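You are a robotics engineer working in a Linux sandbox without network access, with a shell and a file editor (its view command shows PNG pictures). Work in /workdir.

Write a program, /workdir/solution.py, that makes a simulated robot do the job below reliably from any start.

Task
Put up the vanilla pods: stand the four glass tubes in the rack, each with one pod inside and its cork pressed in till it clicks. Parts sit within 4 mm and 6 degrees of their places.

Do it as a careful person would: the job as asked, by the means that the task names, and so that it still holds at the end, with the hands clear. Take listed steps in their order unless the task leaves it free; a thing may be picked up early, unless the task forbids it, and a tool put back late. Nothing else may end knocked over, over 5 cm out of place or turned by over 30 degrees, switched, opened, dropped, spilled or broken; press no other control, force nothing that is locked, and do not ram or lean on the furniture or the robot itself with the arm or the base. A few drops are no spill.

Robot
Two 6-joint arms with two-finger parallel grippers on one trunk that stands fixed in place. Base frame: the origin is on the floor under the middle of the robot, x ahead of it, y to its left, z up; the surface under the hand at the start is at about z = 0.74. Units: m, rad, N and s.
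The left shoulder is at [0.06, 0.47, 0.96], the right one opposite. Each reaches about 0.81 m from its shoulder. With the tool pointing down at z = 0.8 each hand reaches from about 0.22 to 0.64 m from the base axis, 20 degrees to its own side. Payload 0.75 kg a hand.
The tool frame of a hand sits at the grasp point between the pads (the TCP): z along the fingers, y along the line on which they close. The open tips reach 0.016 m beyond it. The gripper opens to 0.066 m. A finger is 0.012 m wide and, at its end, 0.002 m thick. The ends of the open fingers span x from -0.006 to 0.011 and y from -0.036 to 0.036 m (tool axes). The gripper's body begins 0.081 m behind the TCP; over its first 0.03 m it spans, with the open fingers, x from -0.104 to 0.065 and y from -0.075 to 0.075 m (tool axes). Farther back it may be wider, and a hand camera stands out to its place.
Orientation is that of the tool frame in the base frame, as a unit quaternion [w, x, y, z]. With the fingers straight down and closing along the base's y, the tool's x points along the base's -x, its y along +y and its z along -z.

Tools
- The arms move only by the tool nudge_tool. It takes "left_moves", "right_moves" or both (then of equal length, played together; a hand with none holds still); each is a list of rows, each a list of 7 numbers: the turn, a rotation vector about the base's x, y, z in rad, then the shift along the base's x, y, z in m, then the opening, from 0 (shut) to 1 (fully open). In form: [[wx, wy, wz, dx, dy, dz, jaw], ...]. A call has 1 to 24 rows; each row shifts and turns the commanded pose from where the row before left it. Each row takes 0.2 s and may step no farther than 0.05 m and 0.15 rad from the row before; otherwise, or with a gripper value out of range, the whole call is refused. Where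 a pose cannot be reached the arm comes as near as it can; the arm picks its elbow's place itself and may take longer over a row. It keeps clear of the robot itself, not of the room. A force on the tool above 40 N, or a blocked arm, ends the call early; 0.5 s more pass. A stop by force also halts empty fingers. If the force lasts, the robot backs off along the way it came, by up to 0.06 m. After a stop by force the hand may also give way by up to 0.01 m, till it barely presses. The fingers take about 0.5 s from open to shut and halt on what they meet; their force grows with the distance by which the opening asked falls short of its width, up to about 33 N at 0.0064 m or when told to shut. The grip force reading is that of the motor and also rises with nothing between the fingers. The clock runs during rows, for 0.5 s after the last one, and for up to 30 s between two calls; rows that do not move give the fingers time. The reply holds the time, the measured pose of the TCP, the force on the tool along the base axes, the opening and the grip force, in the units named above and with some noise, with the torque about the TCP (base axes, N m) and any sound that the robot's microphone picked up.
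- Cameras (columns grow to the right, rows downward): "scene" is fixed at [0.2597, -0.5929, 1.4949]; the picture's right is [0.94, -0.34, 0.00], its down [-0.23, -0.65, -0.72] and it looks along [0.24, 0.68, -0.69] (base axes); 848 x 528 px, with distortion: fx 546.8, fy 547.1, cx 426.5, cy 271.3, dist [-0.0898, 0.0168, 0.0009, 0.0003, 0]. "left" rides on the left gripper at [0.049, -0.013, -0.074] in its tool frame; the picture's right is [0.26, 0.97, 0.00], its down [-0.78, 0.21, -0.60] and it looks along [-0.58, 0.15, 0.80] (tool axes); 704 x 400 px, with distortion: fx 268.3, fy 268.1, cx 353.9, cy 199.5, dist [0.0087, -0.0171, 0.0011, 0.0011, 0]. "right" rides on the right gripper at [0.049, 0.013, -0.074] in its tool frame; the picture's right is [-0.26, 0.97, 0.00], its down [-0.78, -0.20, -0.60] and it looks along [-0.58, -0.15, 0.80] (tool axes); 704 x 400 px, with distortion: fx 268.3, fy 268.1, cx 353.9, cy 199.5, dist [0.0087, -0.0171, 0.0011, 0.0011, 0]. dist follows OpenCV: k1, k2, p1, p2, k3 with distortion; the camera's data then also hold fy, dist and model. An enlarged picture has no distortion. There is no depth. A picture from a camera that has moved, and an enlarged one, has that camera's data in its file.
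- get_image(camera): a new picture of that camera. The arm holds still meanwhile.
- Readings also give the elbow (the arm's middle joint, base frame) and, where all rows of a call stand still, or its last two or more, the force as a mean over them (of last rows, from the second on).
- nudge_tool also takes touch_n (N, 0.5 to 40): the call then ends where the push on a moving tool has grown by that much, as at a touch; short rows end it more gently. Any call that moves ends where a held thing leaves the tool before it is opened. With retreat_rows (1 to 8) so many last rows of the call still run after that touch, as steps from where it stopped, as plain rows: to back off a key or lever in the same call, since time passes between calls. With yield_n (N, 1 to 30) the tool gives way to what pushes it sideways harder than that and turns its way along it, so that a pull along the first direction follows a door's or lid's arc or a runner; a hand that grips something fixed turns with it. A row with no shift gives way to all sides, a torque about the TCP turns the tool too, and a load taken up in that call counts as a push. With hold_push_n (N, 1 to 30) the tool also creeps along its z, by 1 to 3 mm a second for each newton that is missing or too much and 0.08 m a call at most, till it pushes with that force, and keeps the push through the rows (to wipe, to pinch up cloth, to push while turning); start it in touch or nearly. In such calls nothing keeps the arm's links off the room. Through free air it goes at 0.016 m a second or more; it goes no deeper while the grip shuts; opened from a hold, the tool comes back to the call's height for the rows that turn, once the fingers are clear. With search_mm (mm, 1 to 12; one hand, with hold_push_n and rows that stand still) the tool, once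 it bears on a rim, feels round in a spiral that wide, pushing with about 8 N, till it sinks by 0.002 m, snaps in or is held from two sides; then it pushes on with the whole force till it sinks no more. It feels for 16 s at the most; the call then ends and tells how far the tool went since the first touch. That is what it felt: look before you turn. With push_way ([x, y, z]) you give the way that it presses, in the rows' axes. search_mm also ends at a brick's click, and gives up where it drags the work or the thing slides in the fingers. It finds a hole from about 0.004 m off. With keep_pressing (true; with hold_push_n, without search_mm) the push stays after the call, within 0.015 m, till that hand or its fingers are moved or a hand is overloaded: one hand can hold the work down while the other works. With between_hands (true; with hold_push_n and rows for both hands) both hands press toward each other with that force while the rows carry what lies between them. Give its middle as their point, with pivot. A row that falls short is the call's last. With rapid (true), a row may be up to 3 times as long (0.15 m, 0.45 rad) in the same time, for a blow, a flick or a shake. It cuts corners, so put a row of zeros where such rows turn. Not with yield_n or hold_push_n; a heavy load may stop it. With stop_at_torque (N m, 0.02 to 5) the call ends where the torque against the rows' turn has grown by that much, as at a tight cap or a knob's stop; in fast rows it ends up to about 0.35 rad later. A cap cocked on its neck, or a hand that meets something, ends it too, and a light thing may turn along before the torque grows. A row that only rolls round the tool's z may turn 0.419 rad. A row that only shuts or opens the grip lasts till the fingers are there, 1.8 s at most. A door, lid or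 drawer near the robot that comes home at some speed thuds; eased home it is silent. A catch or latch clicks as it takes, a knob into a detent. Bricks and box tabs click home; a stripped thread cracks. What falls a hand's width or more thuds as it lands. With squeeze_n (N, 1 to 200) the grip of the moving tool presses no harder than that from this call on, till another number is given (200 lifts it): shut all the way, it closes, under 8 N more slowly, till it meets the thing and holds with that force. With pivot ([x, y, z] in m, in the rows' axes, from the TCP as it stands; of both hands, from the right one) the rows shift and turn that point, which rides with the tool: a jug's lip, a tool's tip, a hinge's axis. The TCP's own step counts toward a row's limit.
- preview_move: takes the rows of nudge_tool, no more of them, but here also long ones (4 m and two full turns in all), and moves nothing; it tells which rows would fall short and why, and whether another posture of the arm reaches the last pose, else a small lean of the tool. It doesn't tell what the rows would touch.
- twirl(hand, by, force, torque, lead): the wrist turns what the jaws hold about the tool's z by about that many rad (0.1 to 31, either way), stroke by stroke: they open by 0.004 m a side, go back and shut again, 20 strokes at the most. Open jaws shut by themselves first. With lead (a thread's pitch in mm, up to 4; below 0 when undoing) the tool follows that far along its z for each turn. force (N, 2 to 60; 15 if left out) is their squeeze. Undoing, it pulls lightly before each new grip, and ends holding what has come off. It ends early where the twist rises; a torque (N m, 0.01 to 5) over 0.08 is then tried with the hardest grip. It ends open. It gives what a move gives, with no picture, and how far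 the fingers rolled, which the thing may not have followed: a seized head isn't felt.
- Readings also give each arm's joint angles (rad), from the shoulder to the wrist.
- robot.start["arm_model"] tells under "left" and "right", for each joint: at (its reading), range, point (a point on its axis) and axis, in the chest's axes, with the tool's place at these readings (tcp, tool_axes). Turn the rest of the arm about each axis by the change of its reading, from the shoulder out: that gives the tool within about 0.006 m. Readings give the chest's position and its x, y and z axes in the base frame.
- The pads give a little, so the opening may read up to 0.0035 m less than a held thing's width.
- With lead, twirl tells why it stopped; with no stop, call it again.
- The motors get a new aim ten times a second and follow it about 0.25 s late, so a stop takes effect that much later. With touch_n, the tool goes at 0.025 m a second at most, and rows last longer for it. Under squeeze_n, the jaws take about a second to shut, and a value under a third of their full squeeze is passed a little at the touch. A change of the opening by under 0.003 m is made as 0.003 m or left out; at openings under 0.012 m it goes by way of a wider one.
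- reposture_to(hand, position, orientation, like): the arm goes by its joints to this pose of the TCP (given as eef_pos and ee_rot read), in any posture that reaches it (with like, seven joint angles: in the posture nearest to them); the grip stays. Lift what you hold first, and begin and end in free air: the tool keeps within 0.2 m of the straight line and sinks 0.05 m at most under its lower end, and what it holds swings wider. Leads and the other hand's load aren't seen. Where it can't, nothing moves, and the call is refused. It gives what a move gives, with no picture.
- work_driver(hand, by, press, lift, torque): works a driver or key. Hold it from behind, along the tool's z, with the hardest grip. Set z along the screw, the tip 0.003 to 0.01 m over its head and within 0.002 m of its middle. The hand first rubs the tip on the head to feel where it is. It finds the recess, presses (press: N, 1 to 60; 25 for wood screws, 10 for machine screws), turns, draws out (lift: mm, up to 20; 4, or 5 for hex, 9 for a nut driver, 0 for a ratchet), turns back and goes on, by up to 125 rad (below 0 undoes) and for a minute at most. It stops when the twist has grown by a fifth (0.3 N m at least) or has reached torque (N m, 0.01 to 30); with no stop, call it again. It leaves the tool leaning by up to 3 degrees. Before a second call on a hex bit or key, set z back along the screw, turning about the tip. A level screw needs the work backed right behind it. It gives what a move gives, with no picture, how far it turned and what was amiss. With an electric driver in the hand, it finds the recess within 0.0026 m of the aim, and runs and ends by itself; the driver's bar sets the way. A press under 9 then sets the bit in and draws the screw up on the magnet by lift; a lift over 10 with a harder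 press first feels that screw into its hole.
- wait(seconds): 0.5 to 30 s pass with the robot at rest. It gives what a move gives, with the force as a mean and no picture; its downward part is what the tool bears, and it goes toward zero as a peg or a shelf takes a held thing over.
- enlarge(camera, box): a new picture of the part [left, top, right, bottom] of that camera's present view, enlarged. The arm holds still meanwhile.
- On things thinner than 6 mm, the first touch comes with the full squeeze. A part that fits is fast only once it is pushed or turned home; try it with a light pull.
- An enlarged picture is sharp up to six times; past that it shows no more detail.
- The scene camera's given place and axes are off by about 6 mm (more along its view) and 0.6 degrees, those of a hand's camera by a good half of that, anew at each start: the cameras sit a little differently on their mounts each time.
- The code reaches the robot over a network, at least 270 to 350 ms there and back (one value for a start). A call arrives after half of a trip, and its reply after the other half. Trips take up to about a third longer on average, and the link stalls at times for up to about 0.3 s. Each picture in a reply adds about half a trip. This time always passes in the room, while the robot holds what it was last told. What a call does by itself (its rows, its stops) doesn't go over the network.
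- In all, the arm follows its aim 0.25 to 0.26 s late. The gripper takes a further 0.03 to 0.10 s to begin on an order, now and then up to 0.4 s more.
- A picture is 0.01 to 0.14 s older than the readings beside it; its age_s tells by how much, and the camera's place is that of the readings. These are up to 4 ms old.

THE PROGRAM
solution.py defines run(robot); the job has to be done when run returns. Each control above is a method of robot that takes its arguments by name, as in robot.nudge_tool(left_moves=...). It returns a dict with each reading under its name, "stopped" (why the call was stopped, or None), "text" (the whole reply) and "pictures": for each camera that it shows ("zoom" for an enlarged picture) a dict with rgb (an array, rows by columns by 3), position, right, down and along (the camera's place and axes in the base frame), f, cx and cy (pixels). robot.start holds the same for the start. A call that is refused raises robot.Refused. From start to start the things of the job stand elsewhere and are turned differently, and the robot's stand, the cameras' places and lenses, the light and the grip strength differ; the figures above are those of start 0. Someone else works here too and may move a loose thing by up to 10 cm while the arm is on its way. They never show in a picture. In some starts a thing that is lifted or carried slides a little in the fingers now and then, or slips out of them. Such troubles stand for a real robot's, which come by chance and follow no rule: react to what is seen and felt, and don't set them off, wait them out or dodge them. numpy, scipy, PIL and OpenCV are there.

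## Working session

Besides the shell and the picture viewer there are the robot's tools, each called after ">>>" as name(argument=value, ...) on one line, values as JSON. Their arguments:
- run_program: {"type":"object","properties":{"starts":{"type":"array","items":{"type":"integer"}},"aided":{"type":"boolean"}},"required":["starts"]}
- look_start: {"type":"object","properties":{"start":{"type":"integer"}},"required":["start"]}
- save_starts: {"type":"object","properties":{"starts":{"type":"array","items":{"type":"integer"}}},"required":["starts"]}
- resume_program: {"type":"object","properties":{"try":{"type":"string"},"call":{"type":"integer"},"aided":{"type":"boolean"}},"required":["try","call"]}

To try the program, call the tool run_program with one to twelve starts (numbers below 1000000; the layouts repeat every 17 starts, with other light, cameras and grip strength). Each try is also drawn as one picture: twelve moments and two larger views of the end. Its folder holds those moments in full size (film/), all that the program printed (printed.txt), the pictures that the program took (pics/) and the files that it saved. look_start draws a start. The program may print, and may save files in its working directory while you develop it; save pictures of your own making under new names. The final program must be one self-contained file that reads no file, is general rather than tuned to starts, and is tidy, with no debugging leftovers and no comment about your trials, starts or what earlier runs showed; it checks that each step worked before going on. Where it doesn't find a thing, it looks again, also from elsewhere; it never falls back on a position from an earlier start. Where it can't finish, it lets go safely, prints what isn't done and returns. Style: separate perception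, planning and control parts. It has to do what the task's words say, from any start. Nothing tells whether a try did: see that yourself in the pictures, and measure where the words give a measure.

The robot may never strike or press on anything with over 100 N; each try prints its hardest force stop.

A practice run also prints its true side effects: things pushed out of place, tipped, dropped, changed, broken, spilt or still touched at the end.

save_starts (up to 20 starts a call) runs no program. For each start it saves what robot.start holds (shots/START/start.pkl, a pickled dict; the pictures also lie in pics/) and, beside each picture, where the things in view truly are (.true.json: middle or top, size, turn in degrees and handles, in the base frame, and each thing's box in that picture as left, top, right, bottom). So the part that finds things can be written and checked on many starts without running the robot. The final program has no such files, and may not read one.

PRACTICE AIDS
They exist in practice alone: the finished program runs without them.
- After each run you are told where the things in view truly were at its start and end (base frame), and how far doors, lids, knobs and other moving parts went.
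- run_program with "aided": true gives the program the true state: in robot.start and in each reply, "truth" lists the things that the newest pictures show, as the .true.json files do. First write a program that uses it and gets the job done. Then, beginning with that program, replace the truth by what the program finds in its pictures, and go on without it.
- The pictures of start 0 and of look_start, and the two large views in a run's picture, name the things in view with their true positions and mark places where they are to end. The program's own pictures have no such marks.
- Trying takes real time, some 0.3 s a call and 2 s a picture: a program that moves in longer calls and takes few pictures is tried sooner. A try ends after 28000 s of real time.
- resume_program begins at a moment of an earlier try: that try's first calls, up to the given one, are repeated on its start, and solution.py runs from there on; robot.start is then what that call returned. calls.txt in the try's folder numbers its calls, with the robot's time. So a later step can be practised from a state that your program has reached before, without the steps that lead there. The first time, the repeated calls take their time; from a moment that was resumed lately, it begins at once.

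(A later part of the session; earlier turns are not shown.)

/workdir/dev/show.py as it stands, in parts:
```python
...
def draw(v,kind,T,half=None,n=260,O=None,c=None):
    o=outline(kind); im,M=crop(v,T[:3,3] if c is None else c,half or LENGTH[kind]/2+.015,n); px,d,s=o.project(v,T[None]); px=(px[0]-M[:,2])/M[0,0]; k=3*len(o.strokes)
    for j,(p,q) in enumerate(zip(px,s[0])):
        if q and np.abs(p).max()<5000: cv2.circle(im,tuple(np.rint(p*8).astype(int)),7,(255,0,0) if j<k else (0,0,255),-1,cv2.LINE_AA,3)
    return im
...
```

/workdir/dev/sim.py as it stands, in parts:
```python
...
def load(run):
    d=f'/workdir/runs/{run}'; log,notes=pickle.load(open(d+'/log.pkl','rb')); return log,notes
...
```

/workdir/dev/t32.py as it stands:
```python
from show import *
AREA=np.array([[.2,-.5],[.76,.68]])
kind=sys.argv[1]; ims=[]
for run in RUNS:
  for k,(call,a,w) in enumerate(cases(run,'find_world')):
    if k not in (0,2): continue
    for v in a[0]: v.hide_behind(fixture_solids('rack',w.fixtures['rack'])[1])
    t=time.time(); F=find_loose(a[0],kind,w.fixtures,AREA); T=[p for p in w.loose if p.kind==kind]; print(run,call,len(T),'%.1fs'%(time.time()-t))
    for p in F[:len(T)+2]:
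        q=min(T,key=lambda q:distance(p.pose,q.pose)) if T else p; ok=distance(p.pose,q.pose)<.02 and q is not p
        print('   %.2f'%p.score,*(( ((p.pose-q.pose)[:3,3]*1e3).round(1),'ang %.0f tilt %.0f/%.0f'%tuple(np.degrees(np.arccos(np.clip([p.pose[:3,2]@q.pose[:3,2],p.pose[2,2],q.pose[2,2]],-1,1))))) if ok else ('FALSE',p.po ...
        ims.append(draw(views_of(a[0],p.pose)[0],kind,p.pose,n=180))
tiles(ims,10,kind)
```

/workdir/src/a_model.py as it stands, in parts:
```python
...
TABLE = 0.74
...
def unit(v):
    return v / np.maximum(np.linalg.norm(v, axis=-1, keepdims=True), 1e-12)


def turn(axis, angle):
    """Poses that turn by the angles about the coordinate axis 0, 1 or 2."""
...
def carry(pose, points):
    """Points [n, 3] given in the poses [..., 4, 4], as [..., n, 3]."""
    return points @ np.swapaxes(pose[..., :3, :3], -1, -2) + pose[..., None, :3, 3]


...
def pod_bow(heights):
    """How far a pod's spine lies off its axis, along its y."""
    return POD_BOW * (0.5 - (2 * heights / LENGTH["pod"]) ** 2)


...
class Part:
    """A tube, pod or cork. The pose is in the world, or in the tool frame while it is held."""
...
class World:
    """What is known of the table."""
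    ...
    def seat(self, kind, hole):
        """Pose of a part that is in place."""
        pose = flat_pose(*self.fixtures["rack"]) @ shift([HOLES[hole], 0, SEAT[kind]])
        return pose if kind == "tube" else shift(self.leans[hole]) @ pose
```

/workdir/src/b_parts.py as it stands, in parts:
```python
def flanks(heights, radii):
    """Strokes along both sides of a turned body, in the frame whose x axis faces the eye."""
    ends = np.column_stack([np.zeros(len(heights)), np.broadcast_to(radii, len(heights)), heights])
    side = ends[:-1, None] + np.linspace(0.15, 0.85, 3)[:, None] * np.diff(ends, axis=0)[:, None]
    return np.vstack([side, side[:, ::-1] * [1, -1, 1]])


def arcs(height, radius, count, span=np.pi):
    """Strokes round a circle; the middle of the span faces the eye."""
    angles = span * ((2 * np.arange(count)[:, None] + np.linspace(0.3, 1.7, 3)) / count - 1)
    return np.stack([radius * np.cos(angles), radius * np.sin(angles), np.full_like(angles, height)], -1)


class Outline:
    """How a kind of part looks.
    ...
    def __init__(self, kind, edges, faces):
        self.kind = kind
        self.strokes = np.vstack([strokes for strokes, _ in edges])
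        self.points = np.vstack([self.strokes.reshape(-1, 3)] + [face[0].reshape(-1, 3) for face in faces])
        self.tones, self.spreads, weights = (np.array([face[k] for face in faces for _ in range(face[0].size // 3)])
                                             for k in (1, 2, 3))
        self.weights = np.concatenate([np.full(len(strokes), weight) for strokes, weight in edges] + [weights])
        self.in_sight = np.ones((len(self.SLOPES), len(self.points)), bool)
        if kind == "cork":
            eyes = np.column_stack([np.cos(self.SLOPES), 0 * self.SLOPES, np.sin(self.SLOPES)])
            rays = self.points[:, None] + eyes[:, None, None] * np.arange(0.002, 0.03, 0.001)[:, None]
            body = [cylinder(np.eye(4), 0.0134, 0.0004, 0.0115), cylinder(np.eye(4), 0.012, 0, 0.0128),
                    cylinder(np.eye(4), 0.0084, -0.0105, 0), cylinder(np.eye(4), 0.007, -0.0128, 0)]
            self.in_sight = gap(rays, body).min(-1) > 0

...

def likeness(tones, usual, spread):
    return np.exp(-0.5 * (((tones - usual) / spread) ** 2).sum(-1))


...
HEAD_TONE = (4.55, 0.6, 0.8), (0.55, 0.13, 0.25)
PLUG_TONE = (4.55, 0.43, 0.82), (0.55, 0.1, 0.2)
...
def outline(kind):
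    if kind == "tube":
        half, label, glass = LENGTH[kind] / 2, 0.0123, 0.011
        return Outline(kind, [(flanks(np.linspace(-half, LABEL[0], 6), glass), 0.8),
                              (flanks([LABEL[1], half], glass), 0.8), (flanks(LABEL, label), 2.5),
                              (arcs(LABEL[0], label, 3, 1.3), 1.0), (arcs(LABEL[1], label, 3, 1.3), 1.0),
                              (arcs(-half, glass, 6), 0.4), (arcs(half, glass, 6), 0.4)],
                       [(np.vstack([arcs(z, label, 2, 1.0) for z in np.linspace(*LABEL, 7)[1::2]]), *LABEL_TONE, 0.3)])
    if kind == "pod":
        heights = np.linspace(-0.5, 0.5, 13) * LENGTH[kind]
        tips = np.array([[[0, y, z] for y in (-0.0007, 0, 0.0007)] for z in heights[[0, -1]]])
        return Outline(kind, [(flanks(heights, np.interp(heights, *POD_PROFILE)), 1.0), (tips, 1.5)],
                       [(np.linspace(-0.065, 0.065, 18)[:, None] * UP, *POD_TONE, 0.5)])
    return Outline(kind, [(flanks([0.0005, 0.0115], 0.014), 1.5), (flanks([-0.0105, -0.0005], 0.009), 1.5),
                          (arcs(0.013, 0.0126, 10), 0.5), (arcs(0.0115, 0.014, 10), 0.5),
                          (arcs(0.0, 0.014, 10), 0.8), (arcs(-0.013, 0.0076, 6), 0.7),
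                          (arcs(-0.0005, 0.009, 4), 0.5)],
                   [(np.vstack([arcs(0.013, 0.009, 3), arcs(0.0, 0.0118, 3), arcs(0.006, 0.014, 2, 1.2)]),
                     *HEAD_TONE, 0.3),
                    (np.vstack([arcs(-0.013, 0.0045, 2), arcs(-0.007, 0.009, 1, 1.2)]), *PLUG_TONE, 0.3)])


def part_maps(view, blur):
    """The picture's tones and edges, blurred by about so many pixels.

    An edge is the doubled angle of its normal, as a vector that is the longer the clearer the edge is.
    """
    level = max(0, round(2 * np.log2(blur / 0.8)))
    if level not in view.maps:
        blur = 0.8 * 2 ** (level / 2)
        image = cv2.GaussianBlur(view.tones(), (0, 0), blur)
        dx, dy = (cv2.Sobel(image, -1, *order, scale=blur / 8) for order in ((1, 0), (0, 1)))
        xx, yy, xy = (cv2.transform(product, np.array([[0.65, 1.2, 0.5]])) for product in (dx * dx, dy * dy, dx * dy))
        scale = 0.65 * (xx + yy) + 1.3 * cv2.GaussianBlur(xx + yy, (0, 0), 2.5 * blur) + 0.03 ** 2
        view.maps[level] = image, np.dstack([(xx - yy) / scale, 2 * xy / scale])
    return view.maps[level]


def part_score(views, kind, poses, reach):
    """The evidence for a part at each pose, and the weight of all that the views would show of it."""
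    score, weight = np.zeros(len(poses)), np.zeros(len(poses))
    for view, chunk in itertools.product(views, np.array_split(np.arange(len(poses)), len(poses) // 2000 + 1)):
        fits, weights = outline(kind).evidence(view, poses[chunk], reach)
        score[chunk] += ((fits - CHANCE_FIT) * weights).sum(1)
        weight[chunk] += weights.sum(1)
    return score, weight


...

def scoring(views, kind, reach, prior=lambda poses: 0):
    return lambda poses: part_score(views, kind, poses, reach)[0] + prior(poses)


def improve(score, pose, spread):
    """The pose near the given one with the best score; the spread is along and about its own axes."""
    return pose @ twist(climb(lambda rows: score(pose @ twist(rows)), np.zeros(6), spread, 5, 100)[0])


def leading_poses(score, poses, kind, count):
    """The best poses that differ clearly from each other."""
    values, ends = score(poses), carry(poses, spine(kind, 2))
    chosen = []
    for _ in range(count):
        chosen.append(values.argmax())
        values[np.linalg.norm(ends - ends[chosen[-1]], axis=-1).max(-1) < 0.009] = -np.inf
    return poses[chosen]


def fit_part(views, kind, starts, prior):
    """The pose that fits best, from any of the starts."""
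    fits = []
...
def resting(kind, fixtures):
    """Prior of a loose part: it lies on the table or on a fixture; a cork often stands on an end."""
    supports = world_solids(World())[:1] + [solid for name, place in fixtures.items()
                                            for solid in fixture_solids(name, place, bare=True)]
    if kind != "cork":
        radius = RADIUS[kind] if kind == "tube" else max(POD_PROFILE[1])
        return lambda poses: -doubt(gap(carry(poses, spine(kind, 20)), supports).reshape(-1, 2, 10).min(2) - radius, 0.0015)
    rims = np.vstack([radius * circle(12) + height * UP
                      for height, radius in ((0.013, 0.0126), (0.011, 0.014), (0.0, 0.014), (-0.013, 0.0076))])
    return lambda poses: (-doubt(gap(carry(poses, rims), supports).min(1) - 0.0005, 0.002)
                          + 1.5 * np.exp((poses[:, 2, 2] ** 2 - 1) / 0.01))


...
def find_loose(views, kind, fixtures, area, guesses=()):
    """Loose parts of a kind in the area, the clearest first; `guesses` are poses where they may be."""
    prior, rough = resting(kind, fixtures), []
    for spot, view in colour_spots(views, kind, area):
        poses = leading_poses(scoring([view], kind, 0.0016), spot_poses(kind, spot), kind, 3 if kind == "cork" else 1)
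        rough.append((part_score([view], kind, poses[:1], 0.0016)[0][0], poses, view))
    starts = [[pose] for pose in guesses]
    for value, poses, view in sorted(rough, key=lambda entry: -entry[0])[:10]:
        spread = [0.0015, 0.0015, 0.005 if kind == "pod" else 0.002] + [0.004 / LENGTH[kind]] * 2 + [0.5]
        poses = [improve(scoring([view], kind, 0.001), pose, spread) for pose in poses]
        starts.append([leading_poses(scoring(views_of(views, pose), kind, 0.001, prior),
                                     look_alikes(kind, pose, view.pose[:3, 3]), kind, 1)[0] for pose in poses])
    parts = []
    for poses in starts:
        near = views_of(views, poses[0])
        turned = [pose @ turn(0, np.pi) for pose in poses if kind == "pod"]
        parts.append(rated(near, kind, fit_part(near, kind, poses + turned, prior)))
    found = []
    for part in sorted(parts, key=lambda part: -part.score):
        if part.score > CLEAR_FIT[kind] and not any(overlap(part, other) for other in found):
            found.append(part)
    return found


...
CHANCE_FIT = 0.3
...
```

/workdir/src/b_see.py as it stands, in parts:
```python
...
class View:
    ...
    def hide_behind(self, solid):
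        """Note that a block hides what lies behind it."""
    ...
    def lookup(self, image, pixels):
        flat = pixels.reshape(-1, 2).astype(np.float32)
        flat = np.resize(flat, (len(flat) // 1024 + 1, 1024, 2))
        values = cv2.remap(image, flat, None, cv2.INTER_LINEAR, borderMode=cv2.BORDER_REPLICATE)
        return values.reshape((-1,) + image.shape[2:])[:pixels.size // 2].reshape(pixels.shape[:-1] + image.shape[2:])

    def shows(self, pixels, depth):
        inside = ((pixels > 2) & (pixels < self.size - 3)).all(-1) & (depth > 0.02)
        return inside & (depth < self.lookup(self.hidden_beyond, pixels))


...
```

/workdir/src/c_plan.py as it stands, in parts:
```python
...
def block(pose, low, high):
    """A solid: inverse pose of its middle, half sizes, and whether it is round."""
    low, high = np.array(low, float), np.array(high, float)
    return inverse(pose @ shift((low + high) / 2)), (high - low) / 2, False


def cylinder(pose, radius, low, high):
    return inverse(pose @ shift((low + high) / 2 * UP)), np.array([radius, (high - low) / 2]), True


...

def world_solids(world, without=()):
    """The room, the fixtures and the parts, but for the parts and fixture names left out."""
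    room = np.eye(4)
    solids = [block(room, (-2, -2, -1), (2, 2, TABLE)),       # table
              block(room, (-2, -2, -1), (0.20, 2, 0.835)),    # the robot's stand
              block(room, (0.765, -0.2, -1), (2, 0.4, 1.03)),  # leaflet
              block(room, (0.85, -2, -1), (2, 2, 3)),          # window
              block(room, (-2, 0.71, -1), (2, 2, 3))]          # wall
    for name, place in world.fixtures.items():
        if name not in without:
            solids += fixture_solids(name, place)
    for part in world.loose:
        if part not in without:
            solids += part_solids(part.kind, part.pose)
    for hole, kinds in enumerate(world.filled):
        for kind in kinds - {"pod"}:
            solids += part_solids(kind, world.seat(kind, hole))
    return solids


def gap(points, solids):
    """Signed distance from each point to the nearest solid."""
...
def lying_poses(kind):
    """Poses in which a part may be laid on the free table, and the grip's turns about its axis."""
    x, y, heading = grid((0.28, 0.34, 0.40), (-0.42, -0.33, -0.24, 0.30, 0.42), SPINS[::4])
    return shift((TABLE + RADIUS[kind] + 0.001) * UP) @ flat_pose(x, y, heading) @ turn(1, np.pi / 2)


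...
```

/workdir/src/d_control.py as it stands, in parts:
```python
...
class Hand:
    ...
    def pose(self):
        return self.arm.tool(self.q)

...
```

View /workdir/tmp/a.png

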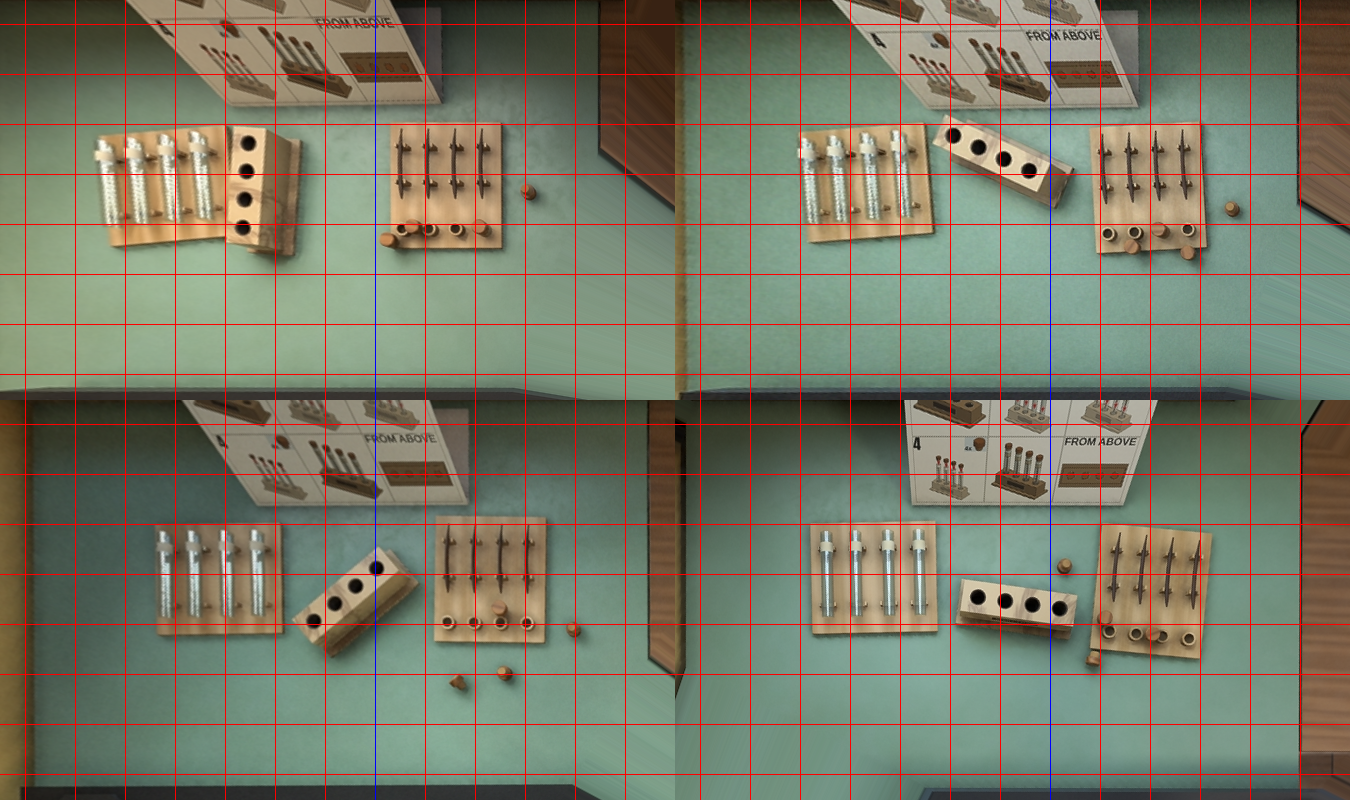

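```bash
cd /workdir/dev; python - <<'E'
s=open('../src/b_parts.py').read()
a=s.index('        self.tones, self.spreads, weights'); b=s.index('def likeness')
s=s[:a]+'''        self.tones, self.spreads, face_weights = (np.array([face[k] for face in faces for _ in range(face[0].size // 3)])
                                                  for k in (1, 2, 3))
        edge_weights = np.concatenate([np.full(len(strokes), weight) for strokes, weight in edges])
        self.weights = np.array([self.weights_from(slope, edge_weights, face_weights) for slope in self.SLOPES])

    def weights_from(self, slope, edge_weights, face_weights):
        """Weights for an eye at a slope: nothing for what the part hides, less for strokes that coincide."""
        if self.kind != "cork":
            return np.r_[edge_weights, face_weights]
        rays = self.points[:, None] + np.outer(np.arange(0.002, 0.03, 0.001), [np.cos(slope), 0, np.sin(slope)])
        body = [cylinder(np.eye(4), *size) for size in ((0.0134, 0.0004, 0.0115), (0.012, 0, 0.0128),
                                                        (0.0084, -0.0105, 0), (0.007, -0.0128, 0))]
        edge_free, face_free = np.split(gap(rays, body).min(1) > 0, [3 * len(self.strokes)])
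        flat = self.strokes @ np.array([[0, 1, 0], [-np.sin(slope), 0, np.cos(slope)]]).T
        way = flat[:, 2] - flat[:, 0]
        lengths = edge_weights * edge_free.reshape(-1, 3).all(1) * np.linalg.norm(way, axis=1) / 0.006
        apart = (flat[:, None, 1] - flat[:, 1]) @ [1, 1j] / (unit(way) @ [1, 1j] + 1e-9)[:, None]
        same = np.exp(-(apart.real / 0.004) ** 2 - (apart.imag / 0.002) ** 2) * (unit(way) @ unit(way).T) ** 2
        return np.r_[lengths / np.maximum(same @ lengths / (lengths + 1e-9), 1), face_weights * face_free]

    def project(self, view, poses):
        """Pixels and depths of the points for each pose, and the weights of what the view shows."""
        eye = np.einsum("nji,nj->ni", poses[:, :3, :3], view.pose[:3, 3] - poses[:, :3, 3])
        heading, slope = np.arctan2(eye[:, 1], eye[:, 0]), np.arcsin(unit(eye)[:, 2])
        points = carry(poses @ turn(2, heading), self.points)
        if self.kind == "pod":
            points += poses[:, None, :3, 1] * pod_bow(self.points[:, 2])[:, None]
        pixels, depth = view.project(points)
        edges, faces = np.split(view.shows(pixels, depth), [3 * len(self.strokes)], 1)
        shown = np.hstack([edges.reshape(len(poses), -1, 3).all(2), faces])
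        return pixels, depth, shown * self.weights[np.rint(np.degrees(slope) / 3 + 30).astype(int)]

    def evidence(self, view, poses, reach):
        """For each pose, how well each stroke and face point fits the view, from 0 to 1, and their weights."""
        pixels, depth, weights = self.project(view, poses)
        image, edges = part_maps(view, reach * view.focal / max(np.median(depth[0]), 0.05))
        strokes, faces = np.split(pixels, [3 * len(self.strokes)], 1)
        strokes = strokes.reshape(len(poses), -1, 3, 2)
        x, y = np.moveaxis(unit(strokes[:, :, 2] - strokes[:, :, 0]), -1, 0)
        found = view.lookup(edges, strokes).mean(2)
        return np.hstack([1.6 * (found[..., 0] * (y * y - x * x) - found[..., 1] * 2 * x * y),
                          likeness(view.lookup(image, faces), self.tones, self.spreads)]), weights


'''+s[b:]
a=s.index('    return Outline(kind, [(flanks([0.0005'); b=s.index('def part_maps')
s=s[:a]+'''    return Outline(kind, [(flanks([0.0005, 0.0115], 0.014), 1.0), (flanks([-0.0105, -0.0005], 0.009), 1.0),
                          (arcs(0.013, 0.0126, 10), 0.7), (arcs(0.0115, 0.014, 10), 1.0),
                          (arcs(0.0, 0.014, 10), 1.0), (arcs(-0.013, 0.0076, 6), 1.0),
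                          (arcs(-0.0005, 0.009, 6), 0.7)],
                   [(np.vstack([arcs(0.013, 0.009, 3), arcs(0.013, 0.004, 1), arcs(0.0, 0.0118, 3),
                                arcs(0.006, 0.014, 2, 1.2)]), *HEAD_TONE, 0.4),
                    (np.vstack([arcs(-0.013, 0.0045, 2), arcs(-0.007, 0.009, 1, 1.2)]), *PLUG_TONE, 0.4)])


'''+s[b:]
a=s.index('def part_score'); b=s.index('def improve')
s=s[:a]+'''def scoring(views, kind, reach, prior=lambda poses: 0):
    """A function that tells the evidence for a part at each of some poses; edges count within the reach."""
    def score(poses):
        values = np.zeros(len(poses))
        for view, chunk in itertools.product(views, np.array_split(np.arange(len(poses)), len(poses) // 2000 + 1)):
            fits, weights = outline(kind).evidence(view, poses[chunk], reach)
            values[chunk] += ((fits - CHANCE_FIT) * weights).sum(1)
        return values + prior(poses)
    return score


def rated(views, kind, pose):
    """The part with a score from 0 to 1, which is high where enough is shown and both edges and colours fit."""
    fits, weights = (np.vstack(column) for column in zip(*[outline(kind).evidence(view, pose[None], 0.0007) for view in views]))
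    edges, colours = ((fit * weight).sum() / (weight.sum() + 0.5) for fit, weight in
                      zip(*[np.split(each, [len(outline(kind).strokes)], 1) for each in (fits, weights)]))
    share = weights.sum(1).max() / outline(kind).weights.sum(1).mean()
    return Part(kind, pose, float(max(edges, 0) ** 0.7 * colours ** 0.3 * min(1.0, 0.3 + share)))


'''+s[b:]
s=s.replace("rough.append((part_score([view], kind, poses[:1], 0.0016)[0][0], poses, view))","rough.append((scoring([view], kind, 0.0016)(poses)[0], poses, view))")
s=s.replace('''for pose in poses if kind == "pod"]''','''for pose in poses if kind != "cork"]''')
open('../src/b_parts.py','w').write(s)
s=open('../src/c_plan.py').read()
a=s.index('def world_solids'); b=s.index('    for name, place in world.fixtures.items():')
s=s[:a]+'''TABLE_TOP = block(np.eye(4), (-2, -2, -1), (2, 2, TABLE))
LEAFLET = [block(np.eye(4), (0.73, -0.2, -1), (2, 0.32, 0.79)), block(np.eye(4), (0.765, -0.2, -1), (2, 0.4, 1.03))]
ROOM = [TABLE_TOP, *LEAFLET,
        block(np.eye(4), (-2, -2, -1), (0.20, 2, 0.835)),  # the robot's stand
        block(np.eye(4), (0.85, -2, -1), (2, 2, 3)),       # window
        block(np.eye(4), (-2, 0.66, -1), (2, 2, 3))]       # wall


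def world_solids(world, without=()):
    """The room, the fixtures and the parts, but for the parts and fixture names left out."""
    solids = list(ROOM)
'''+s[b:]
s=s.replace("(-0.42, -0.33, -0.24, 0.30, 0.42)","(-0.32, -0.24, -0.16, 0.22, 0.32, 0.42)")
open('../src/c_plan.py','w').write(s)
s=open('../src/b_parts.py').read()
s=s.replace("supports = world_solids(World())[:1] + [solid for name, place in fixtures.items()\n                                            for solid","supports = [TABLE_TOP] + [solid for name, place in fixtures.items()\n                              for solid")
open('../src/b_parts.py','w').write(s)
s=open('show.py').read()
s=s.replace("k=3*len(o.strokes)\n","k=3*len(o.strokes); s=np.c_[np.repeat(s[:,:k//3],3,1),s[:,k//3:]]>.05\n")
open('show.py','w').write(s)
s=open('t32.py').read()
s=s.replace("    t=time.time()","""    for v in a[0]:
        for b in LEAFLET+[block(w.seat('tube',h),(-.013,-.013,-.08),(.013,.013,.098)) for h in range(4) if w.filled[h]]: v.hide_behind(b)
    t=time.time()""").replace("[[.2,-.5],[.76,.68]]","[[.19,-.55],[.73,.66]]")
open('t32.py','w').write(s)
E
(python t32.py tube > ../tmp/o1; python t32.py pod >> ../tmp/o1) & python t32.py cork; wait; cat ../tmp/o1
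```

```text
016_start0 65 4 7.2s
   0.80 [-0.6  2.  -1.3] ang 1 tilt 1/0
   0.77 [ 2.5  7.2 -9. ] ang 1 tilt 1/0
   0.70 [ 2.8  7.3 -9. ] ang 2 tilt 2/0
   0.69 [-0.8  0.3  0.5] ang 1 tilt 179/180
   0.46 FALSE [0.516 0.268 0.765]
   0.45 FALSE [ 0.484 -0.122  0.753]
016_start3 64 4 7.2s
   0.75 [-0.8  0.1  0.7] ang 2 tilt 2/0
   0.74 [-1.3 -0.1  0.7] ang 1 tilt 179/180
   0.73 [-0.8  1.  -0.3] ang 2 tilt 2/0
   0.71 [-0.5  1.1 -1.4] ang 2 tilt 2/0
   0.39 FALSE [ 0.473 -0.137  0.763]
   0.38 FALSE [0.595 0.403 0.766]
016_start3 131 4 6.2s
   0.74 [-0.9  0.2  0.7] ang 1 tilt 1/0
   0.74 [-1.1  0.   0.3] ang 0 tilt 180/180
   0.72 [-0.8  1.1 -0.3] ang 2 tilt 2/0
   0.70 [-0.5  1.  -1.4] ang 2 tilt 2/0
   0.39 FALSE [0.591 0.402 0.766]
   0.36 FALSE [ 0.469 -0.134  0.764]
016_start11 65 4 6.7s
   0.75 [0.2 0.2 0.6] ang 0 tilt 180/180
   0.73 [0.7 0.1 0.6] ang 1 tilt 179/180
   0.73 [ 1.8  0.9 -0.3] ang 1 tilt 1/0
   0.59 [-0.1 -0.4  1.1] ang 122 tilt 63/64
   0.49 FALSE [ 0.493 -0.262  0.763]
   0.46 FALSE [ 0.494 -0.158  0.764]
016_start11 434 3 7.3s
   0.75 [0.3 0.2 0.5] ang 0 tilt 180/180
   0.73 [0.6 0.1 0.5] ang 0 tilt 180/180
   0.59 [-0.1 -0.5  1.4] ang 122 tilt 63/64
   0.47 FALSE [ 0.489 -0.264  0.763]
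   0.46 FALSE [ 0.49  -0.162  0.763]
016_start12 63 4 7.9s
   0.78 [ 0.2 -0.6 -0.4] ang 2 tilt 2/0
   0.75 [-0.6  0.4 -0.3] ang 2 tilt 2/0
   0.74 [0.5 0.8 0.3] ang 0 tilt 180/180
   0.62 [-0.   0.5  0.7] ang 179 tilt 91/90
   0.42 FALSE [ 0.464 -0.257  0.763]
   0.40 FALSE [ 0.478 -0.11   0.762]
016_start12 419 2 7.9s
   0.79 [0.2 1.3 1. ] ang 1 tilt 179/180
   0.74 [0.4 0.8 0.4] ang 0 tilt 180/180
   0.44 FALSE [ 0.473 -0.107  0.764]
   0.42 FALSE [ 0.463 -0.258  0.763]
016_start0 65 4 1.9s
   0.71 [-0.1  0.5 -0.1] ang 0 tilt 90/90
   0.68 [-0.2  0.7 -0. ] ang 1 tilt 90/90
   0.64 [-0.4  0.1  0. ] ang 0 tilt 90/90
   0.63 [-0.2  0.4 -0.1] ang 0 tilt 90/90
   0.48 FALSE [0.741 0.084 0.756]
016_start3 64 4 1.9s
   0.72 [ 0.8 -2.7  0. ] ang 0 tilt 90/90
   0.71 [ 0.9 -2.1  0. ] ang 1 tilt 90/90
   0.69 [-0.2 -1.3 -0. ] ang 0 tilt 90/90
   0.68 [ 0.5 -2.  -0. ] ang 0 tilt 90/90
   0.56 FALSE [ 0.74  -0.086  0.752]
   0.55 FALSE [0.739 0.089 0.752]
016_start3 131 4 2.1s
   0.72 [ 0.8 -2.6 -0.1] ang 0 tilt 90/90
   0.71 [-0.1 -1.3 -0. ] ang 0 tilt 90/90
   0.70 [ 1.  -2.  -0.1] ang 1 tilt 90/90
   0.68 [ 0.5 -1.9 -0. ] ang 0 tilt 90/90
   0.57 FALSE [0.738 0.142 0.752]
016_start11 65 4 2.4s
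   0.63 [ 0.5 -0.4 -0. ] ang 1 tilt 90/90
   0.63 [ 0.2 -0.2 -0.1] ang 1 tilt 90/90
   0.61 [-0.2  0.   0. ] ang 1 tilt 90/90
   0.55 [0.8 3.  0.1] ang 1 tilt 90/90
   0.40 FALSE [0.742 0.161 0.756]
   0.34 FALSE [0.678 0.183 0.76 ]
016_start11 434 0 1.9s
   0.43 FALSE [0.742 0.161 0.756]
   0.34 FALSE [0.679 0.18  0.76 ]
016_start12 63 4 2.1s
   0.78 [-0.2  0.4 -0. ] ang 1 tilt 90/90
   0.76 [ 0.1  1.  -0.1] ang 0 tilt 90/90
   0.76 [-0.5  0.3 -0. ] ang 0 tilt 90/90
   0.76 [0.  0.5 0. ] ang 0 tilt 90/90
   0.54 FALSE [0.681 0.239 0.763]
   0.44 FALSE [0.552 0.124 0.808]
016_start12 419 0 1.5s
016_start0 65 4 2.4s
   1.00 [-1.4 -0.9  0.5] ang 1 tilt 89/90
   0.95 [ 0.1 -1.2  0.4] ang 1 tilt 89/90
   0.94 [-0.8 -1.2  0.6] ang 1 tilt 89/90
   0.94 [-0.7 -1.5  0.7] ang 1 tilt 90/90
016_start3 64 4 2.1s
   0.88 [-1.4 -1.3  0.7] ang 1 tilt 89/90
   0.86 [-1.3 -1.5  0.5] ang 2 tilt 89/90
   0.86 [-0.5 -1.2  0.4] ang 2 tilt 89/90
   0.83 [-0.7 -1.7  0.6] ang 2 tilt 89/90
016_start3 131 4 2.2s
   0.89 [-0.5 -1.1  0.6] ang 1 tilt 89/90
   0.86 [-1.2 -1.4  0.3] ang 1 tilt 89/90
   0.84 [-0.1 -1.3  0.7] ang 1 tilt 89/90
   0.83 [-0.6 -1.5  0.4] ang 2 tilt 89/90
016_start11 65 4 2.3s
   0.75 [ 0.6 -1.3  0.5] ang 0 tilt 90/90
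   0.72 [ 0.5 -1.2  0.3] ang 0 tilt 90/90
   0.71 [ 0.3 -1.3  0.2] ang 1 tilt 89/90
   0.67 [ 0.2 -1.4  0.3] ang 1 tilt 89/90
   0.54 FALSE [0.629 0.179 0.749]
016_start11 434 0 2.7s
   0.56 FALSE [0.63  0.179 0.746]
   0.49 FALSE [0.336 0.002 0.757]
016_start12 63 4 2.3s
   0.88 [-1.6 -0.6  0.4] ang 1 tilt 89/90
   0.88 [-1.7 -0.   0.4] ang 1 tilt 89/90
   0.87 [-0.9 -0.2  0.4] ang 1 tilt 89/90
   0.86 [-0.9 -0.5  0.4] ang 1 tilt 89/90
016_start12 419 0 1.9s
   0.64 FALSE [ 0.609 -0.5    0.743]
   0.56 FALSE [ 0.377 -0.498  0.744]
```

```bash
cd /workdir/dev; grep -h placed ../runs/016_start{3,11,12}/printed.txt | cut -c8-60 | paste - - -; python show.py 016_start12 352 372 | cut -c1-190;  python show.py 016_start11 408 432 | cut -c1-190
```

```text
tube 3 [0.7 2.3 0. ] 0.0	tube 2 [1.1 2.  0. ] 0.0	tube 1 [ 0.3 -0.1  0. ] 0.0
tube 0 [ 0.6 -0.   0. ] 0.0	pod 3 [-3.   2.   2.5] 0.0	pod 2 [-3.   1.   2.5] 0.0
pod 1 [-4.   2.   2.5] 0.0	pod 0 [-4.  -0.   2.5] 0.0	tube 3 [-2.3  1.3  0. ] 0.0
tube 2 [-1.2 -1.7  0. ] 0.0	tube 1 [-0.1  1.7  0. ] 0.0	tube 0 [-1.2  2.6  0. ] 0.0
pod 3 [-2.   3.   2.5] 0.0	pod 2 [-2.   3.   2.5] 0.0	pod 1 [-3.  -0.   2.5] 0.0
pod 0 [-2.   1.   2.5] 0.0	tube 3 [-1.8 -0.5  0. ] 0.0	tube 2 [-1.5 -1.   0. ] 0.0
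tube 1 [-2.1 -0.4  0. ] 0.0	tube 0 [-1.8 -0.8  0. ] 0.0	pod 3 [-4.   1.   2.5] 0.0
pod 2 [-3.   1.   2.5] 0.0	pod 1 [-3.   1.   2.5] 0.0	pod 0 [-3.   2.   2.5] 0.0
cork 3 [0.  0.  1.5] 0.0	cork 2 [-1.   0.   1.5] 0.0	
352 enlarge left
353 enlarge right
   > lower ['right']
354 769 r 7 [454.9   0.1 953.6] lag [ -3 -16  -8  -2  -5  -1] F [ -9 -11  -4] w26.0 
355 771 r 4 [455.6   1.  952.2] lag [ -3 -19  -5  -2  -4  -4] F [1 2 0] w26.0 
   settle 1 [-1.1 -1.1  1.5] [-0.3 -0.   0.2] [ 0.3 -0.2  0. ]
356 773 r 8 [456.5   2.8 937.5] lag [ -3 -18   4  -4  -5   3] F [3 5 2] w26.0 
   > press ['right']
357 775 r 4 [457.    2.8 937.3] lag [-3 -7 -1  6  4 -5] F [6 9 8] w26.0 
358 776 r 4 [457.1   2.2 937.1] lag [-3  5 10  7 -1 -3] F [-4 -7 10] w26.2 
359 778 r 4 [457.4   2.2 937.3] lag [-3 18 14 12  9 -5] F [-3 -4 14] w26.2 
360 780 r 4 [457.2   1.3 934.9] lag [-4 27 21 19  6 -6] F [ -8 -10  18] w26.0 
361 782 r 4 [456.1   1.7 932.9] lag [-5 40 27 19 12 -2] F [ 0  0 25] w26.0 heard: snap
362 783 r 4 [455.2   0.2 925.7] lag [-3 49 31 24 16  3] F [ 1  2 26] w26.2 
363 785 r 4 [450.5   0.4 911.4] lag [ -8  55  37  21  18 -28] F [ 1  0 31] w22.6 
364 786 r 2 [450.6   0.8 911.1] lag [ -3 -23   2  -3  -8  -5] F [-3 -4  0] w22.6 
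   > let_go ['right']
365 788 r 2 [450.9   1.2 911.8] lag [ -3 -23   4  -3  -8  -5] F [-6 -8 -1] w39.7 
366 790 r 7 [439.5  -1.4 927.1] lag [ -1 -30  -5  -6   1  -1] F [ 5  6 -2] w39.7 
367 792 r 6 [423.1  -5.2 955.8] lag [ -1 -29  -3  -3  -4  -6] F [ 7 12  1] w39.7 
368 enlarge scene
369 enlarge left
   > choose ['cork', 2]
   > fetch ['right']
370 799 r 20 [490.  -86.9 949.3] lag [ -6 -14   7   1 -10   4] F [3 2 5] w43.7 
371 804 r 20 [ 495.  -122.   835.2] lag [  0 -17  -7  -3   0   2] F [-5 -2  0] w43.7 
408 enlarge left
409 enlarge right
   > lower ['right']
410 867 r 5 [466.3   8.4 958.7] lag [  1 -19   0   2  -2  -4] F [-4 -4 -1] w26.0 
411 868 r 4 [465.6   7.7 956.5] lag [  1 -22   3   0  -9  -5] F [1 2 2] w26.0 
412 870 r 4 [466.1   7.3 956.6] lag [  1 -22   2   4  -9  -5] F [3 4 1] w26.0 
413 872 r 4 [466.4   8.7 956.5] lag [  1 -22  -1   0   0  -5] F [7 9 3] w26.0 
414 873 r 4 [466.2   7.  955.1] lag [  1 -22  -1   5  -6  -5] F [ 1  1 -1] w26.0 
415 875 r 4 [465.7   7.4 955. ] lag [  1 -22  -4   3  -5  -5] F [-1 -2 -1] w26.0 
416 877 r 4 [466.6   8.9 958.5] lag [  1 -22   4   1  -6  -5] F [7 8 4] w26.0 
417 878 r 4 [466.2   7.5 955.9] lag [  1 -22  -1   4  -5  -7] F [-8 -9 -4] w26.0 
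   settle 7 [-0.1  0.4  2.4] [-0.1 -0.6 -0.4] [ 0.1 -0.2 -0. ]
418 881 r 8 [465.9   8.6 940.2] lag [  1 -17  -3  -2  -2   1] F [-5 -7  0] w26.0 
   > press ['right']
419 882 r 4 [466.1   8.9 940.5] lag [ 1 -9  7  4  2 -6] F [-6 -6  4] w26.0 
420 884 r 4 [466.3   8.3 939.5] lag [  1   3  11   8   7 -10] F [ 5  6 13] w26.0 
421 886 r 4 [466.3   8.3 939.5] lag [ 1 16 20  4 11 -6] F [ 5  6 18] w26.0 
422 887 r 4 [466.4   7.7 939.3] lag [ 1 29 27  8 14 -6] F [-2 -2 20] w26.0 
423 889 r 4 [464.6   7.5 933.7] lag [-1 34 32  5 17 -2] F [-2 -2 23] w26.0 heard: snap
424 891 r 4 [460.9   3.9 913.3] lag [ 0 31 35  5 13 -6] F [-6 -5 20] w23.0 
425 894 r 4 [444.7 -16.  842.1] lag [  1 -13   4   6  -3  -4] F [-1 -2  0] w0.0 stopped in row 4 (right hand): the held thing left the tool; the commanded pose is now the
   > survey []
426 899 l 23 [ 254.6  466.8 1044.1] lag [ -1   7 -12   9  -3  -6] F [-2  1  0] w0.0 
427 reposture_to 
428 905 r 20 [ 504.4 -511.2 1016.2] lag [ -1 -19  -9   3   1   2] F [10 -1  0] w0.0 
429 910 r 20 [ 108.9 -672.1 1053.7] lag [ 6 -2  0  1 -4  4] F [ 0 -2  5] w0.0 
430 enlarge scene
431 enlarge scene
```

```bash
cd /workdir/dev; python - <<'E'
from show import *
for run,rng in (('016_start12',range(353,369)),('016_start11',range(416,427))):
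    log,notes=load(run)
    for i in rng:
        T=log[i][2].get('truth') or []
        print(i,[(t['name'][-4:],t['centre'],t['tilt']) for t in T if t['centre'][2]>.835 and t['centre'][0]>.44])
E
sed -n 1,400p ../runs/016_start12/printed.txt | tail -5
```

```text
353 [('tube', [0.463, 0.005, 0.84], 0), ('cork', [0.464, 0.004, 0.95], 4), ('flet', [0.833, 0.07, 0.873], 0)]
354 [('tube', [0.463, 0.005, 0.84], 0), ('cork', [0.461, 0.004, 0.941], 3), ('flet', [0.833, 0.07, 0.873], 0)]
355 [('tube', [0.463, 0.005, 0.84], 0), ('cork', [0.462, 0.005, 0.94], 3), ('flet', [0.833, 0.07, 0.873], 0)]
356 [('tube', [0.463, 0.006, 0.841], 1), ('cork', [0.464, 0.007, 0.926], 3), ('flet', [0.833, 0.07, 0.873], 0)]
357 [('tube', [0.463, 0.006, 0.841], 1), ('cork', [0.464, 0.007, 0.925], 3), ('flet', [0.833, 0.07, 0.873], 0)]
358 [('tube', [0.463, 0.006, 0.841], 1), ('cork', [0.464, 0.006, 0.925], 2), ('flet', [0.833, 0.07, 0.873], 0)]
359 [('tube', [0.463, 0.006, 0.84], 1), ('cork', [0.464, 0.006, 0.925], 2), ('flet', [0.833, 0.07, 0.873], 0)]
360 [('tube', [0.463, 0.005, 0.84], 1), ('cork', [0.464, 0.005, 0.925], 2), ('flet', [0.833, 0.07, 0.873], 0)]
361 [('tube', [0.463, 0.005, 0.84], 0), ('cork', [0.463, 0.006, 0.924], 0), ('flet', [0.833, 0.07, 0.873], 0)]
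362 [('tube', [0.463, 0.005, 0.84], 0), ('cork', [0.463, 0.004, 0.924], 0), ('flet', [0.833, 0.07, 0.873], 0)]
363 [('tube', [0.459, 0.005, 0.841], 3), ('cork', [0.455, 0.004, 0.924], 3), ('flet', [0.833, 0.07, 0.873], 0)]
364 [('tube', [0.46, 0.005, 0.841], 3), ('cork', [0.456, 0.005, 0.924], 3), ('flet', [0.833, 0.07, 0.873], 0)]
365 [('tube', [0.463, 0.005, 0.84], 0), ('cork', [0.463, 0.005, 0.924], 0), ('flet', [0.833, 0.07, 0.873], 0)]
366 [('tube', [0.463, 0.005, 0.84], 0), ('cork', [0.463, 0.005, 0.924], 0), ('flet', [0.833, 0.07, 0.873], 0)]
367 [('tube', [0.463, 0.005, 0.84], 0), ('cork', [0.463, 0.005, 0.924], 0), ('flet', [0.833, 0.07, 0.873], 0)]
368 [('tube', [0.463, 0.005, 0.84], 0), ('cork', [0.463, 0.005, 0.924], 0), ('flet', [0.833, 0.07, 0.873], 0)]
416 [('tube', [0.466, 0.009, 0.84], 0), ('cork', [0.466, 0.01, 0.943], 2), ('flet', [0.833, 0.02, 0.873], 0)]
417 [('tube', [0.466, 0.009, 0.84], 0), ('cork', [0.466, 0.008, 0.94], 3), ('flet', [0.833, 0.02, 0.873], 0)]
418 [('tube', [0.466, 0.009, 0.84], 0), ('cork', [0.466, 0.009, 0.926], 2), ('flet', [0.833, 0.02, 0.873], 0)]
419 [('tube', [0.466, 0.009, 0.84], 0), ('cork', [0.466, 0.009, 0.925], 2), ('flet', [0.833, 0.02, 0.873], 0)]
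420 [('tube', [0.466, 0.009, 0.84], 0), ('cork', [0.466, 0.009, 0.925], 2), ('flet', [0.833, 0.02, 0.873], 0)]
421 [('tube', [0.466, 0.009, 0.84], 0), ('cork', [0.466, 0.009, 0.925], 2), ('flet', [0.833, 0.02, 0.873], 0)]
422 [('tube', [0.466, 0.009, 0.84], 0), ('cork', [0.466, 0.009, 0.925], 2), ('flet', [0.833, 0.02, 0.873], 0)]
423 [('tube', [0.466, 0.008, 0.84], 0), ('cork', [0.465, 0.008, 0.924], 0), ('flet', [0.833, 0.02, 0.873], 0)]
424 [('tube', [0.464, 0.007, 0.841], 2), ('cork', [0.461, 0.006, 0.924], 2), ('flet', [0.833, 0.02, 0.873], 0)]
425 [('tube', [0.466, 0.008, 0.84], 0), ('cork', [0.466, 0.008, 0.924], 0), ('flet', [0.833, 0.02, 0.873], 0)]
426 [('tube', [0.466, 0.008, 0.84], 0), ('cork', [0.466, 0.008, 0.924], 0), ('flet', [0.833, 0.02, 0.873], 0)]
placed cork 3 [0.  0.  1.5] 0.0
placed cork 2 [-1.   0.   1.5] 0.0
412 the fingers did not get hold of the cork
420 no cork is within reach
425 no cork is within reach
```

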